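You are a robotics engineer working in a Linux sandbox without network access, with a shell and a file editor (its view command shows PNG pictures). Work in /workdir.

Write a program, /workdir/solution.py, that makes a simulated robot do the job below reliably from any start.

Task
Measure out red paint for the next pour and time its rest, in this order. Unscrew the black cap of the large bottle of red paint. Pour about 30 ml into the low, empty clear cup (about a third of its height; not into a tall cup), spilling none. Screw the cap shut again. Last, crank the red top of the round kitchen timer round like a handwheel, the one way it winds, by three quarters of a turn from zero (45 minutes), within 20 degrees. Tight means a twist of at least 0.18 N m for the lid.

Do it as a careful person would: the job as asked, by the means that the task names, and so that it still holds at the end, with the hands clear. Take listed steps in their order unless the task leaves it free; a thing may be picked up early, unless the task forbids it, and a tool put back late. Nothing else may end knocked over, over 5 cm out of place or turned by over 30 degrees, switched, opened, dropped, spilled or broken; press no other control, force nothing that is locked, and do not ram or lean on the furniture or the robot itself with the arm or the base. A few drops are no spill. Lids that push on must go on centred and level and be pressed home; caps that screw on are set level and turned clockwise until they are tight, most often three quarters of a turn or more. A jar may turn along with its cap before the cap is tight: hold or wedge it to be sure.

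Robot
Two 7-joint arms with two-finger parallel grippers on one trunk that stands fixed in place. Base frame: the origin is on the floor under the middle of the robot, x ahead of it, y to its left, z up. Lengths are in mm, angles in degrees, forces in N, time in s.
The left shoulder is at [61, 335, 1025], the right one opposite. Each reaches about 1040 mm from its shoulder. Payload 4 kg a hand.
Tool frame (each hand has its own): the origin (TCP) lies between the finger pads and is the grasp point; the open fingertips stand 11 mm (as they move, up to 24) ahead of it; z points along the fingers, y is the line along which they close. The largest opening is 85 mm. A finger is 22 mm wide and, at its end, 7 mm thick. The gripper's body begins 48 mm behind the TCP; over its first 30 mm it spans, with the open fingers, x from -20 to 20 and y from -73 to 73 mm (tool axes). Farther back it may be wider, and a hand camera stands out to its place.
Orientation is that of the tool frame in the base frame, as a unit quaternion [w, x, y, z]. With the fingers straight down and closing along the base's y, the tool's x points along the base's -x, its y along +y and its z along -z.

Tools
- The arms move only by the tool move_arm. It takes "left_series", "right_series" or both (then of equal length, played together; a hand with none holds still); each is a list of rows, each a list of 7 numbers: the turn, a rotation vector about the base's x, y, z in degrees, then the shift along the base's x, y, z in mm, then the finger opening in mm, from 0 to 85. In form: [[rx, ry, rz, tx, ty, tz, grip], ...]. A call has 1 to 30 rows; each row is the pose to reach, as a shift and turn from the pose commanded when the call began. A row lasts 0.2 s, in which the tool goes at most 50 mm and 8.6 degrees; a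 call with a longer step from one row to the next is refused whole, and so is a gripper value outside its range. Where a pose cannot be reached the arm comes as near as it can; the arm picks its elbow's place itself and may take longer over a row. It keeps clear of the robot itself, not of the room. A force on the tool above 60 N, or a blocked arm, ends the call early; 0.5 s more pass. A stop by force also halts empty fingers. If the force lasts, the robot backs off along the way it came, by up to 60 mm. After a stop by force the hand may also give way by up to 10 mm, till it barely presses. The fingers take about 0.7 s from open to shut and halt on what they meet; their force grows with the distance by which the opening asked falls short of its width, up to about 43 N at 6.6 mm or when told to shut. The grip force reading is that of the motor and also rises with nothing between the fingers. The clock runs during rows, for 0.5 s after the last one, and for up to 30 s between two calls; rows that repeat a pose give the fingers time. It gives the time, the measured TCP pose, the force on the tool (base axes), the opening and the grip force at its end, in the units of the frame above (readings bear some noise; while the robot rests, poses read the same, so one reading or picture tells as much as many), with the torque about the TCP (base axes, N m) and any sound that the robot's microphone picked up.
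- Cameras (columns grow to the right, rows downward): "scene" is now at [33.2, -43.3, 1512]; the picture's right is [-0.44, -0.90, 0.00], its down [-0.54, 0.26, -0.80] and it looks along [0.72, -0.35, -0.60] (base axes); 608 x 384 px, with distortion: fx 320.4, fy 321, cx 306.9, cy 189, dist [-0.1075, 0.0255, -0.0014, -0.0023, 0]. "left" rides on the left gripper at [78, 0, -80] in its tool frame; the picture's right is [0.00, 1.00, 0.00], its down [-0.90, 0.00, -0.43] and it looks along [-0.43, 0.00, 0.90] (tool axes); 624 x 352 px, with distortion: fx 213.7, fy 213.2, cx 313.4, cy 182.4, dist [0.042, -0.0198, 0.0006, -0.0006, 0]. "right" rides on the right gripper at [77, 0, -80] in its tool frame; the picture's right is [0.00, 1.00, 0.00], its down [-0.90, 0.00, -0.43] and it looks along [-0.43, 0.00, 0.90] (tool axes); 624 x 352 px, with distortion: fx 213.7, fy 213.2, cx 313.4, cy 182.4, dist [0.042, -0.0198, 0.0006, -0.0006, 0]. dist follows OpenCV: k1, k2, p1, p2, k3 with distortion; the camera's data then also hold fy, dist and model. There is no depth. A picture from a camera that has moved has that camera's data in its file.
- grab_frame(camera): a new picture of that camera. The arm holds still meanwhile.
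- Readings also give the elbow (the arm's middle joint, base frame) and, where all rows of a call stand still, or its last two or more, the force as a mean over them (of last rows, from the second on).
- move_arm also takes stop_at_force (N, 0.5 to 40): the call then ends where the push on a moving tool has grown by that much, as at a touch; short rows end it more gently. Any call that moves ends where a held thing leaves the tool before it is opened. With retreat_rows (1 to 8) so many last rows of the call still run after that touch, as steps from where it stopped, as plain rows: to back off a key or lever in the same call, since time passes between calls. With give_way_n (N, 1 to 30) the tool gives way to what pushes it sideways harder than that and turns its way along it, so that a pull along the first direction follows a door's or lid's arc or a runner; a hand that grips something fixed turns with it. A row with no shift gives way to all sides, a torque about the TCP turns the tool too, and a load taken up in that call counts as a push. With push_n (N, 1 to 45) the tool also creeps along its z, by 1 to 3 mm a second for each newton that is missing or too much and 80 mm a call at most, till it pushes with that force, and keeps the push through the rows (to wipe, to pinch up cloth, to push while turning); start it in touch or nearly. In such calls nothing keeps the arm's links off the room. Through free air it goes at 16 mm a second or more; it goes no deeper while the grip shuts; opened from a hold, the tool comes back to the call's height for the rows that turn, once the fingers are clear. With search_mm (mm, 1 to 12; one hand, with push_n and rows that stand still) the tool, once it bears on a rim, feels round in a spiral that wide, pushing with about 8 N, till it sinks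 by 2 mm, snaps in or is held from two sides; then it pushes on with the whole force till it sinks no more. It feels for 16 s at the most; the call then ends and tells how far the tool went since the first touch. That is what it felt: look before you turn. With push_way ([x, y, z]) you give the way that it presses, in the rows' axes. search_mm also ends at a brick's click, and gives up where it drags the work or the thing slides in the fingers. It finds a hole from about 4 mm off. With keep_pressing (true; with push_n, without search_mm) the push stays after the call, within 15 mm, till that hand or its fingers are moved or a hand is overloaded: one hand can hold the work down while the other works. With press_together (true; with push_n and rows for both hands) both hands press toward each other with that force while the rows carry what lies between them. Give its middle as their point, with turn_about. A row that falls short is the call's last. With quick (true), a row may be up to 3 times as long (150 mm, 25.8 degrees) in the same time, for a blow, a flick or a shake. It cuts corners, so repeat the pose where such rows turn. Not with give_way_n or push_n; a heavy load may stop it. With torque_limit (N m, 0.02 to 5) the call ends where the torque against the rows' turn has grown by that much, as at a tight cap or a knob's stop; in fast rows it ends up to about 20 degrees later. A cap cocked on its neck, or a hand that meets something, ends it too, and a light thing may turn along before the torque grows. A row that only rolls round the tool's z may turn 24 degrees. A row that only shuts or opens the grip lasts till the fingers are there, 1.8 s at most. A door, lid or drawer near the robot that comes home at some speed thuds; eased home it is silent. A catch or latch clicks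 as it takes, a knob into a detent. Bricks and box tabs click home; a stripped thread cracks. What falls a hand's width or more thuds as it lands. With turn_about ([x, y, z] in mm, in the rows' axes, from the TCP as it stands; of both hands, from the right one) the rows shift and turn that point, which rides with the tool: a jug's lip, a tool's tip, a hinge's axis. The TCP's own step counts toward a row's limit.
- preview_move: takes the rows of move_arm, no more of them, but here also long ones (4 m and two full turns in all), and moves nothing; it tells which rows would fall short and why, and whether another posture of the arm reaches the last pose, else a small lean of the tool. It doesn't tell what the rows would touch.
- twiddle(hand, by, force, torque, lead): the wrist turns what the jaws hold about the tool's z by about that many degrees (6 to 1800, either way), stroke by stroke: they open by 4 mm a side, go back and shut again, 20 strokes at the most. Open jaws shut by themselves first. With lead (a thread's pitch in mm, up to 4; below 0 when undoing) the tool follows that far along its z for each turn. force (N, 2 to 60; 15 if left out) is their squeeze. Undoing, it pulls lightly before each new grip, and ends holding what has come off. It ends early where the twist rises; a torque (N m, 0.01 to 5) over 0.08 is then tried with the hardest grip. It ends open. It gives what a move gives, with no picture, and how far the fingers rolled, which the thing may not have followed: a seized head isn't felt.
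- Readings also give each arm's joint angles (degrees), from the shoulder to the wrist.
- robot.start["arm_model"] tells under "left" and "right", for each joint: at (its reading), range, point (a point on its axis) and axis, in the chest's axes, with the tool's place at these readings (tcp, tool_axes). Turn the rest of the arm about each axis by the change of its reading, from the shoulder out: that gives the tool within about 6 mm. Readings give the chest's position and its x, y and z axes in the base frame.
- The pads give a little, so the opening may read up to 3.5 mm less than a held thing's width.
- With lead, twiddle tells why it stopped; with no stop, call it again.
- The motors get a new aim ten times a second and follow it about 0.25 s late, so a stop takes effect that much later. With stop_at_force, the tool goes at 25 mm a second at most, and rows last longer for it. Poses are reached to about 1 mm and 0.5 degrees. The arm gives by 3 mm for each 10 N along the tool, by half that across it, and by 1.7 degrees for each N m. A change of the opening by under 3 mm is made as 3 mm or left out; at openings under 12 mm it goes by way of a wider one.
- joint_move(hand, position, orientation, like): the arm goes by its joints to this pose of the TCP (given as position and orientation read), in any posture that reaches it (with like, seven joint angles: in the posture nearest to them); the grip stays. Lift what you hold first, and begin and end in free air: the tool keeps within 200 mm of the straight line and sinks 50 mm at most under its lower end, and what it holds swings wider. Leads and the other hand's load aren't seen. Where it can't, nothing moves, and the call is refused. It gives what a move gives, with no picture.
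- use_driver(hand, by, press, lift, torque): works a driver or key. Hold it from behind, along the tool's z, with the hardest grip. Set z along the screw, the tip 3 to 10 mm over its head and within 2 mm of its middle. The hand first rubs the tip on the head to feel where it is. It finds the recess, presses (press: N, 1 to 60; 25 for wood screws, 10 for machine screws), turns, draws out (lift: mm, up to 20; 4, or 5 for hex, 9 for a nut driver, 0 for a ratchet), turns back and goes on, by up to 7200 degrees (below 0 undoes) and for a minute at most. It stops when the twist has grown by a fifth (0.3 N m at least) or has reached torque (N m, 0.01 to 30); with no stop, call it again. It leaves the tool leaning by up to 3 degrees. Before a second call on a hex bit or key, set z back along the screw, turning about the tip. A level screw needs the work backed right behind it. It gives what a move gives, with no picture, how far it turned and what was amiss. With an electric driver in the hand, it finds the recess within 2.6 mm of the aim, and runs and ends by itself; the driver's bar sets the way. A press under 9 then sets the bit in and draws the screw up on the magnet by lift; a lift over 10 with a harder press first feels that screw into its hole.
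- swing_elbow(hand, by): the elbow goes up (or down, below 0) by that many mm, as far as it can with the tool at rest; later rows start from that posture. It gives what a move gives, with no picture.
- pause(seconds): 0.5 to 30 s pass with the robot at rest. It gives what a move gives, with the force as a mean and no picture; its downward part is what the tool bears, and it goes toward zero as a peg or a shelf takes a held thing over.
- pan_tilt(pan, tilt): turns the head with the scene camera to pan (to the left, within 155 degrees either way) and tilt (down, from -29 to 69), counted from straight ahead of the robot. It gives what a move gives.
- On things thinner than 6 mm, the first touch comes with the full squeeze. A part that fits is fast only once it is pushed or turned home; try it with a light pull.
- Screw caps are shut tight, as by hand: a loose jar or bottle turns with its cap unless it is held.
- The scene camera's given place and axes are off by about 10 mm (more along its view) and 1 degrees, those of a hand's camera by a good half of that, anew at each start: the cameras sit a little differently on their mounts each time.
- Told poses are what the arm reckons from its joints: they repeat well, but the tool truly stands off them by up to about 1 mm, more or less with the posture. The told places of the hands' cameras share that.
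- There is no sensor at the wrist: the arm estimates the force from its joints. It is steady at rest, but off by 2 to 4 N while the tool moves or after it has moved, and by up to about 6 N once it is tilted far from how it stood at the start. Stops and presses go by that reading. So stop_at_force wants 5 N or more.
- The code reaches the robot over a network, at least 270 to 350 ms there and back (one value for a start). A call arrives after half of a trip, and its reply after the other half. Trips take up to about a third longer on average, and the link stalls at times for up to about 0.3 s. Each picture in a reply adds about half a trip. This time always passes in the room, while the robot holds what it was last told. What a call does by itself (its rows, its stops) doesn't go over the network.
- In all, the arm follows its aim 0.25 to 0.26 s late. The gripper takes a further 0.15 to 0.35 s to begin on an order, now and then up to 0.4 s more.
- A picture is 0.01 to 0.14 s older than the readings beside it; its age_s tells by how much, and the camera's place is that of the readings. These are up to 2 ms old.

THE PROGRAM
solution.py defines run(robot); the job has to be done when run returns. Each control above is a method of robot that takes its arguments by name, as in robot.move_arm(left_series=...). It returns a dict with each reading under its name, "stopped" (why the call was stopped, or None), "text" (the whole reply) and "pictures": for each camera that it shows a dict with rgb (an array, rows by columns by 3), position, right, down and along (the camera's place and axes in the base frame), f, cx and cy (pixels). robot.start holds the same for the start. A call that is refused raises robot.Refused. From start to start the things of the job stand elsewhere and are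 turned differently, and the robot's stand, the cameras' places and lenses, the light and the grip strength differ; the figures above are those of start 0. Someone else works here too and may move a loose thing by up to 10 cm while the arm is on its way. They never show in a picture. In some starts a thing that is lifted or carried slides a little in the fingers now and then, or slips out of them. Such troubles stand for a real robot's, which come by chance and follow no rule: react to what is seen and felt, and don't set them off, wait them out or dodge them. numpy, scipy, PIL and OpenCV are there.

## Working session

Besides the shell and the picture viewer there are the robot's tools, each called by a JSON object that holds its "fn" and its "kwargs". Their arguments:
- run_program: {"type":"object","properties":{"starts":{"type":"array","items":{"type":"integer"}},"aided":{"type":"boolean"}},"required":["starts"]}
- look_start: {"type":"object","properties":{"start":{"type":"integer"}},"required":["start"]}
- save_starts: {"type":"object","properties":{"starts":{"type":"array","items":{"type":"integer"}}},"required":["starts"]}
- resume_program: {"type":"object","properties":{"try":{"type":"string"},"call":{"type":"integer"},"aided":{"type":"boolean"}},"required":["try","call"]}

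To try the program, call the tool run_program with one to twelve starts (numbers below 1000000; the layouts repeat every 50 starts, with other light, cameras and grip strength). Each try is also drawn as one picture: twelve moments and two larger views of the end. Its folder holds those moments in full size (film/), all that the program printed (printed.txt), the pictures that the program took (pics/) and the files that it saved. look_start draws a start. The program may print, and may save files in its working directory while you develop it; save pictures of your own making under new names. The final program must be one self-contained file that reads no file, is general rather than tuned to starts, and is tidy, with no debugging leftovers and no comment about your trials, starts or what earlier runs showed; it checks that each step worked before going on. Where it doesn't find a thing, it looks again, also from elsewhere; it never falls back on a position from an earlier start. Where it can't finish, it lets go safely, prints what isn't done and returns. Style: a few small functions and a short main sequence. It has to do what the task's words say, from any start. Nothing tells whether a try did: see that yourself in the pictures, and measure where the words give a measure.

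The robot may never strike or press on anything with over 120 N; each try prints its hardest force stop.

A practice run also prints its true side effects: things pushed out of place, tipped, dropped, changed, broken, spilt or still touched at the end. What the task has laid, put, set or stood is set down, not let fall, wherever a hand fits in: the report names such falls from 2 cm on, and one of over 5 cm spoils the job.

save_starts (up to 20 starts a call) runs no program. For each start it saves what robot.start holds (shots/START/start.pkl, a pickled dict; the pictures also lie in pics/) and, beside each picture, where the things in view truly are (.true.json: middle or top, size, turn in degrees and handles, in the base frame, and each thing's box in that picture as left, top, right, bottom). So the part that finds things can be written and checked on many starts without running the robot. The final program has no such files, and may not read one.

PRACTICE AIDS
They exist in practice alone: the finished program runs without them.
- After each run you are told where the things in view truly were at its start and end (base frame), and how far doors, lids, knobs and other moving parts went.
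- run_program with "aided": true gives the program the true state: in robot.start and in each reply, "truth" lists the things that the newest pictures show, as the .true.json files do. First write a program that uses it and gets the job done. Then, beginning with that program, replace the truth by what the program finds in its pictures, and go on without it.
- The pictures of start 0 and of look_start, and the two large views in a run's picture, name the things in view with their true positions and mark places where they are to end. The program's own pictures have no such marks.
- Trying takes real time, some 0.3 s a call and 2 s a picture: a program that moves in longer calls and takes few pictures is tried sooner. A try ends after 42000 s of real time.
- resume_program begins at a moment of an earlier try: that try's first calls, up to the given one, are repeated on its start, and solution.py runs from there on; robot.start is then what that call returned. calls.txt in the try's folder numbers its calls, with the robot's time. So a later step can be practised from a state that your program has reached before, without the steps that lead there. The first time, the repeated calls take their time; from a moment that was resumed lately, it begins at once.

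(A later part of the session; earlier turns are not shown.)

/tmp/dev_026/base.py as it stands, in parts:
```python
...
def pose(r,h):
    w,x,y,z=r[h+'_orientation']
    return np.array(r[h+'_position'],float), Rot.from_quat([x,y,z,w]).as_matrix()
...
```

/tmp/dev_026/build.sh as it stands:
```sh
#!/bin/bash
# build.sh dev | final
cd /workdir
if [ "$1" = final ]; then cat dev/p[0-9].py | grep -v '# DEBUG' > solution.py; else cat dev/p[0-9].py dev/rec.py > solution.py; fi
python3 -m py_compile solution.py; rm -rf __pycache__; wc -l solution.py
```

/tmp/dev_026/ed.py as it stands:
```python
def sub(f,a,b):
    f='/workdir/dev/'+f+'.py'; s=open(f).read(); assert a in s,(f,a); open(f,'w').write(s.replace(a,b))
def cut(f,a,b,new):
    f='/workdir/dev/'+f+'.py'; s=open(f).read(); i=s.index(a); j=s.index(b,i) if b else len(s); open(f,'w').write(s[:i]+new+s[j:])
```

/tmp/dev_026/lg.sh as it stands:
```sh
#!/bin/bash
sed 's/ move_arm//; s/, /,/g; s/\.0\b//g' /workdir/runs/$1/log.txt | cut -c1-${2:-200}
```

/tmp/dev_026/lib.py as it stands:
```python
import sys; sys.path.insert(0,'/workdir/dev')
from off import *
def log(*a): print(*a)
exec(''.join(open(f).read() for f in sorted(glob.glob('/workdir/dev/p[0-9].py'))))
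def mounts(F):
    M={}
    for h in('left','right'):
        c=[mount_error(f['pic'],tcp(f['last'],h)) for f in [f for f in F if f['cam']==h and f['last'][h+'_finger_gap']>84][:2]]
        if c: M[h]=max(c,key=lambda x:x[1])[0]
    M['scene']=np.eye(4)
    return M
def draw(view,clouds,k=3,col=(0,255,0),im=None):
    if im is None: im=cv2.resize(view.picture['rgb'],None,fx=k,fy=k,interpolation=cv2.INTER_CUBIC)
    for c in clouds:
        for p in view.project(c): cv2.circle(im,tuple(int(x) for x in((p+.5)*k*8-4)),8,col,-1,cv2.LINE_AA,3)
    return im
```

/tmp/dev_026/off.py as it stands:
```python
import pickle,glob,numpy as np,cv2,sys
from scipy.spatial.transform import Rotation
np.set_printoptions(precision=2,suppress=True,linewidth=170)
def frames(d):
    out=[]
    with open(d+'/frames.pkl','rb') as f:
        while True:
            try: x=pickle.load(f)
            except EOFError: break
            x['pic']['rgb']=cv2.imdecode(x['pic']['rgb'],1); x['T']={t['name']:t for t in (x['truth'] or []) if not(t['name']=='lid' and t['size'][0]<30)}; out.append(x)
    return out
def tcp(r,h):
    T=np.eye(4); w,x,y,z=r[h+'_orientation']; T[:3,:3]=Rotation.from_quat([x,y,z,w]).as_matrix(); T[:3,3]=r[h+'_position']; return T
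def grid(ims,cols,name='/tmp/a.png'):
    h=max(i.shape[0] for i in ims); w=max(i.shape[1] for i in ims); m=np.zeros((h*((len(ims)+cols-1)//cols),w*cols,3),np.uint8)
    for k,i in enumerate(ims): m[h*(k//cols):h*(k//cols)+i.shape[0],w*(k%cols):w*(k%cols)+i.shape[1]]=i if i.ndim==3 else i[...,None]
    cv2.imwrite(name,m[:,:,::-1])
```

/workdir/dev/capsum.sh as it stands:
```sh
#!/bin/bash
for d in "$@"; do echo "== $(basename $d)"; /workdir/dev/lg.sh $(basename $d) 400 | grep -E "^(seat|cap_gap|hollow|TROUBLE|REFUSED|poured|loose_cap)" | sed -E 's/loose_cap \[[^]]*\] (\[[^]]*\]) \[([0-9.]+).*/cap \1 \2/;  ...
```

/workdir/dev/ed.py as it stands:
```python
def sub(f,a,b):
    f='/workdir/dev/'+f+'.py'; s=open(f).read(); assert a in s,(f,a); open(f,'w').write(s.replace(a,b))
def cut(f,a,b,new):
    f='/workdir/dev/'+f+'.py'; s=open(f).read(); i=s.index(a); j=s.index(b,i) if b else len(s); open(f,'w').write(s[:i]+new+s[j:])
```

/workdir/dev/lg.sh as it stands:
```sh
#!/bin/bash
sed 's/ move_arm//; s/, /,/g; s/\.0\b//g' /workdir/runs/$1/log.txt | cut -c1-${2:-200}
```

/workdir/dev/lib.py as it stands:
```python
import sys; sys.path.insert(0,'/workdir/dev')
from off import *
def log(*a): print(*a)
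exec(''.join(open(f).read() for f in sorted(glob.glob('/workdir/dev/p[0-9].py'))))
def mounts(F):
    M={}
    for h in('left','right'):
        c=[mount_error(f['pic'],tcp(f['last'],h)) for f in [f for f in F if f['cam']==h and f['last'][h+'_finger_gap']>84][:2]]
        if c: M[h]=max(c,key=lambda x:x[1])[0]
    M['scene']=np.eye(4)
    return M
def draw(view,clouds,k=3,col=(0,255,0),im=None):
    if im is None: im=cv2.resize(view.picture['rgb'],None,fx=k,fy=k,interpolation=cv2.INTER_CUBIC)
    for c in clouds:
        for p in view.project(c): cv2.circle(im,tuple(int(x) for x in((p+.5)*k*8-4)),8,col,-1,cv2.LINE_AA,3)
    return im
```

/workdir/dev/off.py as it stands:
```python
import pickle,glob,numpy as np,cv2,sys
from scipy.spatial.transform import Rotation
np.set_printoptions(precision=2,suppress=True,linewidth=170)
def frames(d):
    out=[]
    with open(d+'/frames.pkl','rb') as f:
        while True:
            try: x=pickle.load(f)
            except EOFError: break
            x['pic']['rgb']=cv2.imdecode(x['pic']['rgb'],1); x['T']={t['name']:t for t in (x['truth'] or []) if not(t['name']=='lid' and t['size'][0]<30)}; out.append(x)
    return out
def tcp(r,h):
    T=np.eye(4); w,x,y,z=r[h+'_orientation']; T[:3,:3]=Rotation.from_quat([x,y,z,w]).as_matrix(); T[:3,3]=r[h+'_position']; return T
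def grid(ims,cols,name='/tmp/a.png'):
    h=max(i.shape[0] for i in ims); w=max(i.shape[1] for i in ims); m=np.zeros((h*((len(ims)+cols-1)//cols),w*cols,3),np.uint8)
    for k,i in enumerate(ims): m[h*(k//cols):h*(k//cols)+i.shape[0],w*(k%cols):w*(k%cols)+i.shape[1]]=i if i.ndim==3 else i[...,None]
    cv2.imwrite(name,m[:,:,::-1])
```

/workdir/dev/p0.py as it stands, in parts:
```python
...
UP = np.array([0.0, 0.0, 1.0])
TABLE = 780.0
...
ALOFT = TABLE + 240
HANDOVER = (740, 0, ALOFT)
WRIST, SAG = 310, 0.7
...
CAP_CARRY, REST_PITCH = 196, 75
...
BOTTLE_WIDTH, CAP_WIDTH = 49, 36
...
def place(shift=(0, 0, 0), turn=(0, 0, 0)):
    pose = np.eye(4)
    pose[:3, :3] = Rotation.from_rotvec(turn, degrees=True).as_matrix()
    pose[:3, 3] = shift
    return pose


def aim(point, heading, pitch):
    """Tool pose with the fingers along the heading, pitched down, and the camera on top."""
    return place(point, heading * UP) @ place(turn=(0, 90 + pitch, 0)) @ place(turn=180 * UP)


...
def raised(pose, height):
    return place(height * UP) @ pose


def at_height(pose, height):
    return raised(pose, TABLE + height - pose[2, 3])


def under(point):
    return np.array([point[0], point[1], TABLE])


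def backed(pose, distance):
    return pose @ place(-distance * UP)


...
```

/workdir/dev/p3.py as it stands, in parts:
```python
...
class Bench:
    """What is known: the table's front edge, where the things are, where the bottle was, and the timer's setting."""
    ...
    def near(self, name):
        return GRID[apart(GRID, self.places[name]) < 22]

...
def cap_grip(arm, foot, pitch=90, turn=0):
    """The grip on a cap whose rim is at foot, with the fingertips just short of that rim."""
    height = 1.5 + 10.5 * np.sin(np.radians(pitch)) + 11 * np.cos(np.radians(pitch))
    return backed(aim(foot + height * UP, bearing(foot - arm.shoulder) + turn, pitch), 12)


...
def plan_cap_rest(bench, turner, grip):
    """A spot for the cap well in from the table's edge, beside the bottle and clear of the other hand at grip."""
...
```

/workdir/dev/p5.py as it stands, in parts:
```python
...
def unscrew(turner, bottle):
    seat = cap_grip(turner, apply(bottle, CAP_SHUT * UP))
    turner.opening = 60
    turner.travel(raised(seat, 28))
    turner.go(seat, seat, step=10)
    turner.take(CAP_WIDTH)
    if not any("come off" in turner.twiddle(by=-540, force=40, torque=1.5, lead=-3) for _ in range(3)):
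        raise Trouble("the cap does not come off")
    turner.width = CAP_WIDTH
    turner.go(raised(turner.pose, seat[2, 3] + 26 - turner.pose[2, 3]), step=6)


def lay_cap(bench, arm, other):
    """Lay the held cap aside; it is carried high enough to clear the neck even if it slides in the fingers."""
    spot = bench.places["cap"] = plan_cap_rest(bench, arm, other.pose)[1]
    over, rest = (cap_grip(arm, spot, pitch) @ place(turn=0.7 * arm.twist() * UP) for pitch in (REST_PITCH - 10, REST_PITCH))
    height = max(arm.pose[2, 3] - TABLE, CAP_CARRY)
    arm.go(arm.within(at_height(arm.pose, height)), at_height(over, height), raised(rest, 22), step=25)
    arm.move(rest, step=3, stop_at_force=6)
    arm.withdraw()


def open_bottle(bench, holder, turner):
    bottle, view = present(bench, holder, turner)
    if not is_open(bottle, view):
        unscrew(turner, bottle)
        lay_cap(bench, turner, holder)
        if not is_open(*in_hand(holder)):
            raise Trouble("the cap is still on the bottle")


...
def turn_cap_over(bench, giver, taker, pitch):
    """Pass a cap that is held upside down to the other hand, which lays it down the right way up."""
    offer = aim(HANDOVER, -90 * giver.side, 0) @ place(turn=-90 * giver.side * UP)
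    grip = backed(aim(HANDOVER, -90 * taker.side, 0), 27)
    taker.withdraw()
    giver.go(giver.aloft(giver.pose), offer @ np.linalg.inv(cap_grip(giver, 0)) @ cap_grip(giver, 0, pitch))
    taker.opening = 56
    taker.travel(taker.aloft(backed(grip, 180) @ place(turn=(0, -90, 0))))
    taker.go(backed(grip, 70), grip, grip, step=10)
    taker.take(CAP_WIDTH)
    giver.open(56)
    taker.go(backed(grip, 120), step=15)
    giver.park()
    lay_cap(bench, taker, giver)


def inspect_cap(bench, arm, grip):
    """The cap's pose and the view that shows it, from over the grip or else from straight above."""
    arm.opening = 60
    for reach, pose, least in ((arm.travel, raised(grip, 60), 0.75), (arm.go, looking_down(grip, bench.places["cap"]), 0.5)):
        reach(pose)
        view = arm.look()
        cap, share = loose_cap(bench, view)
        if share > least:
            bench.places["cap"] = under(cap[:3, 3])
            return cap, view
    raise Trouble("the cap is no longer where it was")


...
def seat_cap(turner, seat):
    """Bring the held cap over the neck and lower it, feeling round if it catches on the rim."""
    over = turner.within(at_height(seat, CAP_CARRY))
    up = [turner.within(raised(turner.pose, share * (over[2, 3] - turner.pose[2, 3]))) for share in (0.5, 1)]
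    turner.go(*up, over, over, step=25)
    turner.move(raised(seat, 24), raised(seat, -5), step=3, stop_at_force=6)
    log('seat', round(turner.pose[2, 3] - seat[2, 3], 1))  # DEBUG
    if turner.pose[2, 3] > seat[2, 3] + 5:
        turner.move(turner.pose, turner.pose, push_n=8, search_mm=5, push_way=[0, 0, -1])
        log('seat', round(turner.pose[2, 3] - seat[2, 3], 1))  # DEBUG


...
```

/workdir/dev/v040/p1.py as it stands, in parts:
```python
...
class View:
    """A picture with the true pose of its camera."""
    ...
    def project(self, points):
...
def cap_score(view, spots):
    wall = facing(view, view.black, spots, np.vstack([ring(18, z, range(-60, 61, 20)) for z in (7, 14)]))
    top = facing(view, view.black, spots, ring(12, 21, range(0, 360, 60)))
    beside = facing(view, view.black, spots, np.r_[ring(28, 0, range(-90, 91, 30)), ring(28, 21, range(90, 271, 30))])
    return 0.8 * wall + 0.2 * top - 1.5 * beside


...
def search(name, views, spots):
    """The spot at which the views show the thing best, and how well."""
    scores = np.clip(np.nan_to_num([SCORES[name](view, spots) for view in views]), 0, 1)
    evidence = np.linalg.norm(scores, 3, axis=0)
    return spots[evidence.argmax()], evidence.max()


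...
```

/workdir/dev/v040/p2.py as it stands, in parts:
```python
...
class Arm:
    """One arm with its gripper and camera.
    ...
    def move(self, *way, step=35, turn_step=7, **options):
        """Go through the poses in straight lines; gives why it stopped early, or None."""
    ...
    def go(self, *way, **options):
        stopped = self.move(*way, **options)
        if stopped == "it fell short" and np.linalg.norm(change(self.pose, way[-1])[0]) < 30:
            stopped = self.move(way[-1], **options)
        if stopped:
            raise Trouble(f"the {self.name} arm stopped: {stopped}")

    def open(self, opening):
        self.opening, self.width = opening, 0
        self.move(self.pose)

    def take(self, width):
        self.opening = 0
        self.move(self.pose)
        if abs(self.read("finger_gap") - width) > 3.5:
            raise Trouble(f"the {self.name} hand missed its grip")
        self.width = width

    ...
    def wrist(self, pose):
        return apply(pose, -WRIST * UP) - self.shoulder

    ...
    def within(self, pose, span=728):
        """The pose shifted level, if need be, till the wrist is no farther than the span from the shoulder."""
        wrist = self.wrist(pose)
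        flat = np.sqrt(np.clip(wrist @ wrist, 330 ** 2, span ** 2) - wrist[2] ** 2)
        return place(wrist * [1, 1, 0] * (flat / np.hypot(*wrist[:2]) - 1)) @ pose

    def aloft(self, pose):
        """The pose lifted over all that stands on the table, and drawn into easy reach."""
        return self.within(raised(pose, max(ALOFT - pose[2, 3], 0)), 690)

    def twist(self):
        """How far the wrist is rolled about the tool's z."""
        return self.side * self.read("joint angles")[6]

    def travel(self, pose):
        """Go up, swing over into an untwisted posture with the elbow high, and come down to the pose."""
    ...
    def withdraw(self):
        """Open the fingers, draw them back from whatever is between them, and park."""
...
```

```bash
cd /workdir; python3 - <<'E'
import sys; sys.path.insert(0,'dev')
from ed import *
sub('p0','HANDOVER = (740, 0, ALOFT)','HANDOVER = (765, 0, ALOFT)')
sub('p5','''    turner.go(raised(turner.pose, seat[2, 3] + 26 - turner.pose[2, 3]), step=6)''','''    turner.go(turner.within(at_height(turner.pose, CAP_CARRY)), step=8)''')
cut('p5','def lay_cap','def open_bottle','''def lay_cap(bench, arm, other):
    """Lay the held cap aside; it is carried high enough to clear the neck even if it slides in the fingers."""
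    spot = bench.places["cap"] = plan_cap_rest(bench, arm, other.pose)[1]
    over, rest = (cap_grip(arm, spot, pitch) @ place(turn=0.85 * arm.twist() * UP) for pitch in (REST_PITCH - 8, REST_PITCH))
    height = max(arm.pose[2, 3] - TABLE, CAP_CARRY)
    arm.go(arm.within(at_height(arm.pose, height)), at_height(over, height), raised(rest, 22), step=45, turn_step=8)
    arm.move(rest, step=3, stop_at_force=6)
    arm.withdraw()


''')
sub('p5','turner.go(*up, over, over, step=25)','turner.go(*up, over, over, step=45)')
E
dev/build.sh dev; dev/lg.sh 040_start75 160 | grep -E "pick_cap|poured" | head -20; cat dev/xb.sh dev/x3.py;  for d in runs/041*; do echo $(basename $d) $(dev/lg.sh $(basename $d) 300 | grep -A1 -E "lay_cap(>withdraw>open)? (left|right)" | head -6 | sed -E 's/.*(left|right) p=(\[[^]]*\]) F=(\[[^]]*\]).*J=(\[[^]]*\]).*/\1 \2 \3 \4/; s/.*truth//'); done
```

```text
1110 solution.py
poured 30.55141312543404
#189 t=369.3 close_bottle>pick_cap>inspect_cap>travel left p=[534.8,425.6,1020] F=[-0.6,-0.6,-1] T=[0.14,-0.29,0.05] gap=60.8 J=[-80,14,-68,127,-18,1,36] 
#190 t=375 close_bottle>pick_cap>inspect_cap>travel joint_move left p=[676.5,402.2,1019.1] F=[-0.1,0.5,-3.1] T=[0.08,0.1,-0.15] gap=60.8 J=[-2,47,14,40,-10,94,5
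#191 t=376.9 close_bottle>pick_cap>inspect_cap>travel left p=[755.5,410.8,864.3] F=[-0.2,0.3,0.5] T=[0.07,0.04,-0.08] gap=60.8 J=[-4,67,12,26,-12,88,4] 
#193 t=379.2 close_bottle>pick_cap>inspect_cap left p=[677.1,401.4,884.5] F=[1.9,0.8,-1.2] T=[-0.03,0.35,-0.17] gap=60.8 J=[-1,50,14,59,-11,72,7] 
#195 t=384.1 close_bottle>pick_cap left p=[754.1,408.3,803.6] F=[2,0.7,0.3] T=[0.01,0.32,-0.03] gap=49.6 J=[-3,69,13,34,-12,79,5] 
#196 t=386.1 close_bottle>pick_cap>take left p=[754.2,408.5,804.4] F=[0.2,2,-2.4] T=[-0.19,0.16,-0.11] gap=35.2 J=[-3,68,13,34,-12,79,5] 
#197 t=388.4 close_bottle>pick_cap left p=[753.9,409.4,844.7] F=[2,0.2,-2.6] T=[0.07,0.38,-0.11] gap=35.2 J=[-4,67,13,30,-12,84,4] 
#198 t=390.1 close_bottle>pick_cap>turn_cap_over>withdraw>open right p=[712.8,241,852.8] F=[1.1,-2.4,-0.5] T=[0.31,0.1,0.67] gap=74.4 J=[32,73,-17,77,3,-52,15] 
#199 t=393.1 close_bottle>pick_cap>turn_cap_over>withdraw right p=[664.3,198.5,887.6] F=[1,-1.9,-1.3] T=[0.44,0.11,0.49] gap=74.4 J=[30,65,-18,94,2,-60,16] 
#200 t=394.8 close_bottle>pick_cap>turn_cap_over>withdraw>park>travel right p=[663.3,197.6,1019.7] F=[1.5,-1,-2.1] T=[0.56,-0.01,0.29] gap=85.2 J=[29,49,-19,96,
#201 t=400.6 close_bottle>pick_cap>turn_cap_over>withdraw>park>travel joint_move right p=[535.6,-425.7,1019.2] F=[2.8,-1.1,0.3] T=[0.13,0.54,0.28] gap=85.2 J=[-
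#202 t=401.7 close_bottle>pick_cap>turn_cap_over>withdraw>park>travel right p=[520.6,-419.9,1019.5] F=[1.8,-1.9,-0.2] T=[0.2,0.29,0.46] gap=85.2 J=[-87,14,-75,1
#203 t=406.5 close_bottle>pick_cap>turn_cap_over left p=[740.6,0.2,1020.3] F=[1.6,1.9,-0.9] T=[-0.04,0.07,-0.27] gap=35.2 J=[-7,74,-27,44,-67,78,24] 
#204 t=408 close_bottle>pick_cap>turn_cap_over>travel right p=[535.6,-425.7,1019.1] F=[1.1,-2.6,-0.7] T=[0.09,0.15,0.36] gap=56.4 J=[-80,15,-68,127,-11,0,30] 
#205 t=414.2 close_bottle>pick_cap>turn_cap_over>travel joint_move right p=[669.1,-220,1019.5] F=[1.2,-1.2,-0.4] T=[0.17,0.29,0.14] gap=56.4 J=[-5,54,-54,39,41,
#206 t=415.3 close_bottle>pick_cap>turn_cap_over>travel right p=[669.1,-220.1,1019.9] F=[1.2,-1.2,-0.5] T=[0.17,0.29,0.14] gap=56.4 J=[-5,54,-54,40,41,99,63] 
#207 t=421 close_bottle>pick_cap>turn_cap_over right p=[739.9,-26.5,1019.9] F=[-0.3,-1.2,-2] T=[0.5,0.15,0.01] gap=56.4 J=[-18,92,-92,44,4,64,90] 
#208 t=423.2 close_bottle>pick_cap>turn_cap_over>take right p=[739.6,-26.5,1019.8] F=[-1.3,-1.4,-1.9] T=[0.48,0.16,0.07] gap=36 J=[-18,92,-92,44,4,64,90] 
#209 t=424.8 close_bottle>pick_cap>turn_cap_over>open left p=[740.5,0.2,1019.8] F=[2.9,0.7,-1.3] T=[-0.14,0.29,-0.55] gap=56.4 J=[-7,74,-27,44,-67,78,24] 
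#!/bin/bash
cd /workdir; cat dev/p[0-9].py dev/$1.py dev/rec.py > solution.py; python3 -m py_compile solution.py; rm -rf __pycache__; date
def run(robot):
    steps = [("screw the cap shut", close_bottle, ["bottle", "cup", "timer", "cap"])]
    bench, arms = Bench(), (Arm(robot, "left"), Arm(robot, "right"))
    for arm in arms:
        arm.pose = aim((520, 420 * arm.side, ALOFT), 0, 42)
    bench.home = np.array([720, 0, TABLE])
    for tries_left in range(3, -1, -1):
        try:
            let_go(bench, *arms)
            if tries_left:
                survey(bench, arms, steps[0][2])
                arms = plan_roles(bench, arms)
                while steps:
                    steps[0][1](bench, *arms)
                    steps.pop(0)
                return
        except (Trouble, robot.Refused) as trouble:
            print(f"Trying to {steps[0][0]}: {trouble}.")
            log('TROUBLE', steps[0][0], trouble)  # DEBUG
041_start53 right [717.3,-518.4,828.5] [1.4,0,1.6] [-20,52,-7,68,8,45,103] lid [721,-520,815] y-74 t15 right [717.7,-518.7,808.9] [-0.9,1,5] [-20,54,-7,69,8,43,103] lid [721,-520,795] y-74 t15 right [717.8,-518.5,807.5] [0.3,0.3,3] [-20,54,-7,69,8,43,103] lid [725,-521,790] y-70 t0
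041_start54 right [787.9,-419.8,828] [-1.6,-0.5,0.4] [-10,59,-7,53,7,53,105] lid [791,-420,816] y1 t15 right [788.4,-419.2,808.6] [-2.6,0.2,3.7] [-10,61,-7,53,8,52,105] lid [792,-420,796] y1 t15 right [788.2,-419.2,806.8] [-1.2,0.9,2.7] [-10,61,-7,53,8,51,105] lid [794,-420,790] y4 t0
041_start55 right [826.6,-420.1,829.3] [1.4,1,1.7] [-7,66,-1,37,0,62,112] lid [831,-419,815] y-178 t15 right [826.7,-420,809.3] [-2.3,0.7,3.9] [-7,67,-1,38,1,60,112] lid [831,-420,795] y-178 t15 right [826.5,-419.8,807.7] [-0.4,2.1,3.5] [-7,67,-1,38,1,59,112] lid [833,-420,790] y-177 t0
041_start56 right [777,-359.8,828.6] [0.2,0.7,0.3] [-6,57,-9,58,10,50,110] lid [780,-360,816] y94 t15 right [776.8,-360,808.9] [-1.4,0.2,4.7] [-6,58,-9,59,10,48,109] lid [780,-360,796] y94 t15 right [777.4,-359.7,807.4] [0.9,0.3,3.4] [-6,58,-9,59,10,48,109] lid [784,-360,790] y97 t0
041_start63 left [739.2,459.7,827.2] [0.9,1.5,-0.6] [0,54,25,66,-27,49,-94] lid [742,461,815] y-79 t15 left [739.2,459.4,808.6] [-0.2,2.2,1.3] [0,56,24,67,-27,47,-93] lid [742,461,797] y-79 t15 left [739.3,459.3,807.2] [0.6,1.7,1.9] [0,56,24,67,-27,47,-93] lid [745,461,790] y-78 t0
041_start64 right [778.8,-439.1,828.5] [0.3,-1,-1.5] [-11,58,-6,54,6,53,106] lid [783,-439,815] y-99 t15 right [778.4,-439,808.8] [-0.5,0.2,3.1] [-11,60,-6,56,7,50,105] lid [782,-439,795] y-99 t15 right [778.4,-439.2,806.7] [1.2,0.7,1.1] [-11,60,-6,55,7,50,105] lid [786,-439,790] y-97 t0
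041_start65 left [769.1,400.2,828.5] [1.2,-0.8,0.1] [6,57,29,61,-32,53,-96] lid [773,400,815] y-93 t15 left [769.2,399.4,809.1] [1.8,-1,0.9] [6,59,29,62,-32,51,-96] lid [773,399,795] y-93 t15 left [769.2,399.4,809.1] [1.6,-1.1,0.6] [6,59,29,62,-32,51,-96] lid [776,400,790] y-88 t0
041_start74 right [744.1,-40.8,827.8] [-0.7,0.5,-1.3] [18,61,-14,49,14,56,107] lid [747,-39,814] y35 t16 right [743.8,-41.6,808.8] [-0.2,0,0.6] [18,62,-13,50,15,53,107] lid [747,-40,795] y35 t16 right [743.8,-41.6,808.8] [-0.4,-0.2,0.4] [18,62,-13,50,15,53,107] lid [750,-38,790] y38 t0
041_start75 left [817.5,380.2,828.8] [-0.1,0.2,-1.3] [4,64,27,43,-28,62,-99] lid [822,380,814] y173 t15 left [817.6,380.1,809.3] [2.3,0.9,-0.1] [4,66,27,44,-28,60,-98] lid [822,380,795] y173 t15 left [817.6,380.1,809.3] [2.3,0.8,-0.6] [4,66,27,44,-28,60,-98] lid [826,382,790] y179 t0
041_start79 right [721.1,58.5,828.6] [0.2,1.4,-1] [27,66,-11,38,12,62,105] lid [724,60,815] y88 t15 right [722,58.3,808.4] [-1,-0.7,2] [27,67,-11,40,12,59,105] lid [725,60,795] y88 t15 right [722,58.3,808.2] [-1.1,-0.8,1.4] [27,67,-11,40,12,59,105] lid [727,63,790] y91 t0
```

```bash
cd /workdir; python3 - <<'E'
import sys; sys.path.insert(0,'dev')
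from ed import *
cut('p5','    taker.withdraw()\n','def inspect_cap','''    taker.withdraw()
    taker.opening = 56
    taker.travel(taker.aloft(backed(grip, 220) @ place(turn=(0, -90, 0))))
    giver.go(giver.aloft(giver.pose), offer @ np.linalg.inv(cap_grip(giver, 0)) @ cap_grip(giver, 0, pitch))
    taker.go(backed(grip, 70), backed(grip, 30), backed(grip, 15), grip, grip, step=20)
    taker.take(CAP_WIDTH)
    giver.open(56)
    giver.go(giver.aloft(place((0, 150 * giver.side, 0)) @ giver.pose))
    lay_cap(bench, taker, giver)


''')
E
cat > /tmp/a.py <<'E'
import sys; sys.path.insert(0,'/workdir/dev')
from lib import *
class Rb: start=pickle.load(open('shots/0/start.pkl','rb'))
for g in (Arm(Rb,'left'),Arm(Rb,'right')):
    offer = aim(HANDOVER, -90 * g.side, 0) @ place(turn=-90 * g.side * UP)
    for p in (90,75,60,45):
        o=offer @ np.linalg.inv(cap_grip(g, 0)) @ cap_grip(g, 0, p)
        print(g.name,p,g.wrist(o),np.linalg.norm(g.wrist(o)).round(), g.aloft(place((0,150*g.side,0))@o)[:3,3])
E
python3 /tmp/a.py; dev/lg.sh 040_start75 110 | sed -n '/^#73 /,/^#92 /p' | grep -v truth | cut -c1-100; dev/xb.sh x3
```

```text
left 90 [704. -25.  -5.] 704.0 [ 740.36  145.62 1020.  ]
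left 75 [620.66 -33.48  -5.  ] 622.0 [ 761.89  152.08 1020.  ]
left 60 [543.   -64.05  -5.  ] 547.0 [ 759.    152.49 1020.  ]
left 45 [ 476.31 -114.61   -5.  ] 490.0 [ 756.51  151.19 1020.  ]
right 90 [704.  25.  -5.] 704.0 [ 740.36 -145.62 1020.  ]
right 75 [620.66  33.48  -5.  ] 622.0 [ 761.89 -152.08 1020.  ]
right 60 [543.    64.05  -5.  ] 547.0 [ 759.   -152.49 1020.  ]
right 45 [476.31 114.61  -5.  ] 490.0 [ 756.51 -151.19 1020.  ]
#73 t=189 let_go>withdraw left p=[742.1,399.4,899.9] F=[0.8,-0.1,-2.6] T=[-0.01,0.18,-0.02] gap=24.8
#74 t=193.8 let_go>withdraw>park>travel left p=[675.7,393.7,1019.6] F=[1.4,1.2,-0.9] T=[-0.17,0.28,-
#75 t=199.5 let_go>withdraw>park>travel joint_move left p=[535.9,425.6,1019.7] F=[1.7,-0.1,-0.6] T=[
#76 t=200.6 let_go>withdraw>park>travel left p=[519.6,419.9,1019.9] F=[2.6,1.5,-2.6] T=[-0.24,0.04,-
#77 t=201.7 let_go>stand_bottle>set_down right p=[710.9,240.8,852.2] F=[0.9,-3.5,1] T=[0.44,0.3,0.77
#78 t=203.3 let_go>stand_bottle>set_down>open right p=[710.9,240.5,850.1] F=[0.3,-1.9,-1.4] T=[0.54,
#79 t=204.8 let_go>withdraw>open right p=[711,240.5,850.3] F=[0.3,-1.9,-1.4] T=[0.54,0.2,0.34] gap=8
#80 t=207.1 let_go>withdraw right p=[661.5,197.2,886.2] F=[2.2,-1.5,-0.9] T=[0.37,0.13,0.5] gap=85.2
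#81 t=208.7 let_go>withdraw>park>travel right p=[661.7,197.2,1019.6] F=[0.3,-2,-1.4] T=[0.38,0.21,0.
#82 t=215.2 let_go>withdraw>park>travel joint_move right p=[535.4,-425.6,1020.2] F=[2.1,-1.4,0.1] T=
#83 t=216.3 let_go>withdraw>park>travel right p=[520,-420.4,1019.8] F=[1.9,-1.9,0.3] T=[0.33,0.4,0.2
#84 t=219.6 survey right p=[519.5,-129,1019.5] F=[1.8,-1.9,0.4] T=[0.46,0.27,0.31] gap=85.2 J=[5,7,-
#86 t=223.5 survey right p=[519.8,-420.2,1020.2] F=[1.6,-1.8,0.7] T=[0.36,0.53,0.29] gap=85.2 J=[-87
mount right [(array([-3.6, 2.4,-4. ]),0.88),(array([-2.6, 2.1,-4.6]),0.98)]
#88 t=227.5 survey left p=[520.1,129.8,1020] F=[2.7,1.7,-1.2] T=[-0.11,0.16,-0.46] gap=84.8 J=[9,7,-
#90 t=231.5 survey left p=[520.5,420.6,1019.9] F=[0.1,-0.6,-0.5] T=[0.2,-0.04,0.01] gap=84.8 J=[-88,
mount left [(array([-7.2, 3.5, 0. ]),0.94),(array([-7.9, 3.1,-0. ]),0.98)]
survey {'cup': ([882.5,-265],1.1399999856948853),'bottle': ([712.5,242.5],1.100000023841858),'timer'
#92 t=236.7 open_bottle>present>hold_bottle>travel right p=[536.1,-425.7,1019.3] F=[1.6,-0.9,1] T=[-
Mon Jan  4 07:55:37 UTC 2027
```

{"fn": "resume_program", "kwargs": {"try": "040_start75", "call": 83, "aided": true}}

```text
start 75: the program ran to its end; ended at 459 s after 88 calls; force stops 0; side effects: stock crimson is still touched; picture: runs/042_start75/film.png
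truly, at the start (base frame, mm): large paint bottle middle [877.0, 180.0, 854.0], turned -139.0 degrees; clean paint cup middle [882.0, -265.0, 802.0], turned -44.0 degrees; dial middle [694.0, -227.0, 828.0], turned to 0.0 degrees (shut 0.0, open 355.0); kitchen timer middle [694.0, -227.0, 797.0], turned -103.0 degrees
truly, at the end (base frame, mm): large paint bottle middle [710.0, 243.0, 854.0], turned -124.0 degrees; clean paint cup middle [882.0, -265.0, 802.0], turned -44.0 degrees; dial middle [694.0, -227.0, 828.0], turned to 0.0 degrees (shut 0.0, open 355.0); lid middle [710.0, 243.0, 921.0], turned 35.0 degrees; lid middle [1002.0, 284.0, 850.0], turned -78.0 degrees; small paint bottle middle [1002.0, 284.0, 820.0], turned -78.0 degrees; lid middle [1013.0, 348.0, 850.0], turned -118.0 degrees; small paint bottle middle [1013.0, 348.0, 820.0], turned -118.0 degrees; paint caddy middle [1045.0, 304.0, 800.0], turned -93.0 degrees; lid middle [1065.0, 246.0, 850.0], turned -23.0 degrees; small paint bottle middle [1065.0, 246.0, 820.0], turned -23.0 degrees; lid middle [1095.0, 290.0, 850.0], turned -73.0 degrees; small paint bottle middle [1095.0, 290.0, 820.0], turned -73.0 degrees; lid middle [1100.0, 244.0, 850.0], turned -123.0 degrees; small paint bottle middle [1100.0, 244.0, 820.0], turned -123.0 degrees; lid middle [1093.0, 344.0, 850.0], turned -103.0 degrees
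truly, parts that move: dial turns from 0 (shut) to 355 (open) degrees: 0 at the start, 0 to 0 on the way, 0 at the end
Trying to screw the cap shut: the cap lay upside down.
```

{"fn": "resume_program", "kwargs": {"try": "026_start28", "call": 58, "aided": true}}

```text
start 28: the program ran to its end; ended at 463 s after 124 calls; force stops 0; side effects: stock crimson is still touched; picture: runs/043_start28/film.png
truly, at the start (base frame, mm): large paint bottle middle [756.0, 263.0, 854.0], turned 33.0 degrees; clean paint cup middle [673.0, -19.0, 802.0], turned -167.0 degrees; dial middle [720.0, -463.0, 828.0], turned to 0.0 degrees (shut 0.0, open 355.0); lid middle [756.0, 263.0, 921.0], turned 33.0 degrees
truly, at the end (base frame, mm): large paint bottle middle [686.0, -238.0, 854.0], turned 3.0 degrees; clean paint cup middle [673.0, -19.0, 802.0], turned -167.0 degrees; dial middle [720.0, -463.0, 828.0], turned to 0.0 degrees (shut 0.0, open 355.0); lid middle [686.0, -238.0, 921.0], turned -82.0 degrees; kitchen timer middle [720.0, -463.0, 797.0], turned -74.0 degrees; paint cup middle [998.0, -374.0, 802.0], turned -93.0 degrees; silicone spatula middle [1016.0, -338.0, 834.0], turned 62.0 degrees; silicone spatula middle [1087.0, -287.0, 836.0], turned 93.0 degrees; paint cup middle [1088.0, -331.0, 802.0], turned -93.0 degrees
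truly, parts that move: dial turns from 0 (shut) to 355 (open) degrees: 0 at the start, 0 to 0 on the way, 0 at the end
Trying to screw the cap shut: the cap is no longer where it was.
Trying to screw the cap shut: the cap lay upside down.
```

```bash
cd /workdir; dev/capsum.sh runs/042* runs/043*; dev/lg.sh 043_start28 210 | grep -E "^survey|inspect_cap|turn_cap_over|topple|truth.*lid|TROUBLE|loose" | grep -v "park" | sed 's/close_bottle>pick_cap>//' | cut -c1-170 | head -60
```

```text
== 042_start75
cap [754.1 409.1] 0.62;cap [753.4 408.8] 0.99;hollow [ 6. 10.] 155;TROUBLE screw the cap shut the cap lay upside down;cap [758.3 -15.9] 0.99;hollow [74. 95.] 189;seat 13.1;seat -1.4;cap_gap [3.1 3.1 2.9];cap_gap [0.1 0.  0. ];
== 043_start28
cap [ 664.8 -410.1] 0.14;cap [ 698.6 -420.6] 0.1;TROUBLE screw the cap shut the cap is no longer where it was;cap [ 666.9 -408.3] 0.12;cap [ 681.9 -428.6] 0.58;hollow [6. 8.] 163;TROUBLE screw the cap shut the cap lay upside down;cap [772.8  82.2] 0.99;hollow [39. 49.] 175;seat 13.5;seat -0.7;cap_gap [2.7 2.6 2.6];cap_gap [ 0.1 -0.1 -0.1];
#1   truth large p [687,-241,854] y14 t0 ; clean p [673,-19,802] y-167 t0 ; dial [720,-463,828] y t 0; lid [682,-429,790] y89 t180 ; kitchen [720,-463,797] y-74 t0 
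survey {'cup': ([675,-17.5],1.3600000143051147),'cap': ([687.5,-430],1.159999966621399),'bottle': ([690,-242.5],1.0499999523162842),'timer': ([717.5,-457.5],1.36000001430
#19 t=195.6 inspect_cap>travel right p=[535.4,-426.2,1019.9] F=[0.3,-0.8,-1.1] T=[0.08,0.39,0.08] gap=60.4 J=[-80,15,-68,127,-10,1,29] 
#20 t=201.3 inspect_cap>travel joint_move right p=[672.8,-427.3,1019.6] F=[0.8,0.4,1.4] T=[-0.13,0.1,-0.08] gap=60.4 J=[-4,47,15,41,-11,93,-35] 
#21 t=203.1 inspect_cap>travel right p=[688.1,-429.9,863.7] F=[0.5,-0.5,0] T=[-0.03,0.09,0.06] gap=60.4 J=[-4,54,14,56,-12,72,-33] 
loose_cap [ 672.5 -415. ] [ 664.8 -410.1] [0.14,0.12,0.17,0.19,0.12,0.11,0.12]
#23 t=205.3 inspect_cap right p=[635.6,-371.4,884.1] F=[0.5,-1,0.1] T=[0.07,0.22,-0.01] gap=60.4 J=[3,44,14,72,-11,65,-37] 
loose_cap [ 702.5 -427.5] [ 698.6 -420.6] [0.1,0.31,0.17,0.21,0.31,0.34,0.04]
TROUBLE screw the cap shut the cap is no longer where it was
survey {'cap': ([687.5,-430],1.1299999952316284),'cup': ([675,-17.5],1.3799999952316284),'timer': ([717.5,-457.5],1.2999999523162842),'bottle': ([690,-240],1.059999942779
#55 t=269.1 inspect_cap>travel right p=[535.3,-426.2,1020.2] F=[-0.1,-0.7,-0.1] T=[0.06,0.31,0.09] gap=60.4 J=[-80,15,-68,127,-12,1,30] 
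#56 t=274.8 inspect_cap>travel joint_move right p=[673,-428,1020] F=[0.2,0.1,-0.1] T=[-0.1,0.08,0.03] gap=60.4 J=[-4,47,16,40,-12,94,-34] 
#57 t=276.8 inspect_cap>travel right p=[687.3,-429.2,863.9] F=[-0.3,-0.4,0.1] T=[-0.02,-0.02,-0.05] gap=60.4 J=[-3,54,15,56,-13,72,-32] 
loose_cap [ 672.5 -415. ] [ 666.9 -408.3] [0.12,0.12,0.07,0.19,0.11,0.13,0.14]
#59 t=279.1 inspect_cap right p=[635.6,-370.9,884] F=[0.2,0.3,0.4] T=[-0.2,0.09,0.01] gap=60.4 J=[4,44,16,72,-12,66,-36] 
loose_cap [ 692.5 -425. ] [ 681.9 -428.6] [0.58,0.25,0.31,0.22,0.21,0.3,0.19]
#62   truth lid [682,-429,791] y89 t180 
#63   truth lid [682,-429,831] y89 t180 
#64 t=289.6 turn_cap_over>withdraw>open left p=[689.8,-239.7,852.4] F=[-2.2,-1.2,3.1] T=[0.14,0.45,0.4] gap=76 J=[32,72,-18,82,4,-55,15] 
#64   truth large p [688,-241,854] y15 t0 ; lid [682,-429,830] y89 t180 
#65 t=291.8 turn_cap_over>withdraw left p=[641.4,-195.3,888.8] F=[-1.9,-3,1.8] T=[0.23,0.27,0.55] gap=76 J=[30,64,-18,98,2,-63,16] 
#67   truth lid [683,-429,830] y89 t180 
#68   truth lid [682,-429,830] y89 t180 
#69 t=301.8 turn_cap_over>travel left p=[535.2,425.8,1019.6] F=[-1.4,0.1,-0.6] T=[-0.11,-0.06,-0.09] gap=55.9 J=[-80,14,-68,128,-9,0,27] 
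#70 t=307.8 turn_cap_over>travel joint_move left p=[675.1,258.3,1019.9] F=[1.4,-0.9,-0.6] T=[0.25,0.34,-0.17] gap=55.9 J=[-10,56,-62,40,48,101,64] 
#71 t=308.8 turn_cap_over>travel left p=[675,258.3,1020.3] F=[1.3,-0.9,-0.6] T=[0.27,0.34,-0.17] gap=55.9 J=[-10,56,-62,40,48,101,64] 
#72 t=314.5 turn_cap_over right p=[764.6,0.1,1019.3] F=[1.3,-2,0.3] T=[-0.19,0.61,0.16] gap=36 J=[-6,79,-32,33,-60,78,18] 
#72   truth lid [765,14,1019] y-180 t90 
#73 t=319.1 turn_cap_over left p=[764.6,26.9,1019.9] F=[-2.2,-3,4.1] T=[0.71,0.07,0.39] gap=55.9 J=[-13,94,-99,32,11,72,88] 
#73   truth lid [765,14,1019] y180 t90 
#74 t=320.7 turn_cap_over>take left p=[765.4,27,1020] F=[-1.2,-3.2,4] T=[0.67,0.14,0.34] gap=35.5 J=[-13,94,-99,32,11,72,88] 
#74   truth lid [765,14,1019] y-180 t90 
#75 t=322.9 turn_cap_over>open right p=[764.7,-0,1020] F=[0.9,-0.6,0.3] T=[-0.11,0.57,0.21] gap=55.9 J=[-6,79,-32,33,-60,79,17] 
#76 t=324.6 turn_cap_over right p=[739.6,-145.3,1020.5] F=[0.4,-2.7,0.4] T=[0.05,0.62,-0.06] gap=55.9 J=[-19,76,-30,40,-60,89,21] 
#77 t=329 turn_cap_over>lay_cap left p=[769.2,81.3,828.5] F=[-0.2,0.1,0.8] T=[0.05,0.1,-0.05] gap=35.5 J=[5,70,-52,44,53,66,55] 
#77   truth lid [772,80,816] y-141 t15 
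#78 t=331.4 turn_cap_over>lay_cap left p=[769.3,80.9,809.2] F=[-1.6,-0.3,6] T=[0.25,0.32,0.05] gap=35.5 J=[5,71,-51,45,54,64,54] 
#78   truth lid [772,79,797] y-141 t15 
#79 t=333.4 turn_cap_over>lay_cap>withdraw>open left p=[769.2,80.9,809.1] F=[-0.4,-0.7,1.9] T=[0.2,0.24,0.05] gap=60.9 J=[5,71,-51,45,54,64,54] 
#79   truth lid [773,82,790] y-138 t0 
#80 t=334.8 turn_cap_over>lay_cap>withdraw left p=[768.3,80.8,837] F=[0.1,-0.2,-0.9] T=[0.07,0,-0.11] gap=60.9 J=[5,69,-51,44,52,67,55] 
TROUBLE screw the cap shut the cap lay upside down
survey {'cap': ([775,85],1.440000057220459),'cup': ([675,-17.5],1.4199999570846558),'timer': ([720,-462.5],1.350000023841858),'bottle': ([690,-240],1.0499999523162842)}
#105 t=387.4 inspect_cap>travel right p=[535.4,-425.6,1019.6] F=[0.5,0,0.7] T=[0.07,0.4,0.04] gap=60 J=[-80,15,-68,127,-14,1,32] 
#106 t=393.5 inspect_cap>travel joint_move right p=[744,67.1,1019.5] F=[0.7,-1,0.4] T=[0.03,0.34,0.07] gap=60 J=[37,50,21,42,-20,60,9] 
#107 t=395.3 inspect_cap>travel right p=[769.9,81.3,866.8] F=[0.2,-1.1,1.2] T=[0.06,0.37,0.14] gap=60 J=[36,61,17,48,-22,43,11] 
loose_cap [770.  80.] [772.8  82.2] [0.99,0.32,0.29,0.29,0.28,0.26,0.31]
#110   truth lid [773,82,791] y-138 t0 
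#111   truth lid [773,82,830] y-138 t0 
#112   truth lid [689,-239,960] y-159 t0 
#113   truth lid [689,-239,938] y-159 t0 
#114   truth large p [688,-239,854] y15 t1 ; lid [687,-238,924] y-160 t1 
#116   truth lid [687,-239,924] y-160 t1 
#118   truth large p [686,-237,854] y3 t0 ; lid [686,-237,921] y-82 t0 
#120   truth lid [686,-238,921] y-82 t0 
```

```bash
cd /workdir; cat > /tmp/a.py <<'E'
import sys; sys.path.insert(0,'/workdir/dev')
from lib import *
ims=[]
for d in ('043_start28','042_start75'):
    F=frames('runs/'+d); M=mounts(F)
    for f in [f for f in F if 'inspect_cap' in f['who'] and 'look' in f['who']][:4 if '28' in d else 2]:
        v=View(f['pic'],M[f['cam']]); c=under(f['T']['lid']['centre']) if 'lid' in f['T'] else under([682,-429])
        b=Bench(); b.places['cap']=c+[5,0,0]
        s=search('cap',[v],b.near('cap')); print(d,f['n'],s,cap_score(v,c[None]))
        p=v.project(c).astype(int)
        crop=lambda im: cv2.resize(im[p[1]-60:p[1]+60,p[0]-60:p[0]+60],None,fx=2.5,fy=2.5,interpolation=cv2.INTER_CUBIC)
        ims.append(np.vstack([crop(f['pic']['rgb']),crop(np.dstack([(v.black*255).astype(np.uint8)]*3))]))
grid(ims,6)
E
python3 /tmp/a.py
```

```text
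043_start28 22 (array([ 672.5, -415. ,  780. ]), np.float32(0.5414397)) [0.11]
043_start28 24 (array([ 702.5, -427.5,  780. ]), np.float32(0.60549754)) [0.26]
043_start28 58 (array([ 672.5, -415. ,  780. ]), np.float32(0.55262065)) [0.11]
043_start28 60 (array([ 687.5, -427.5,  780. ]), np.float32(0.63177127)) [0.37]
042_start75 22 (array([752.5, 410. , 780. ]), np.float32(0.9139323)) [0.93]
042_start75 24 (array([752.5, 407.5, 780. ]), np.float32(1.0)) [1.]
```

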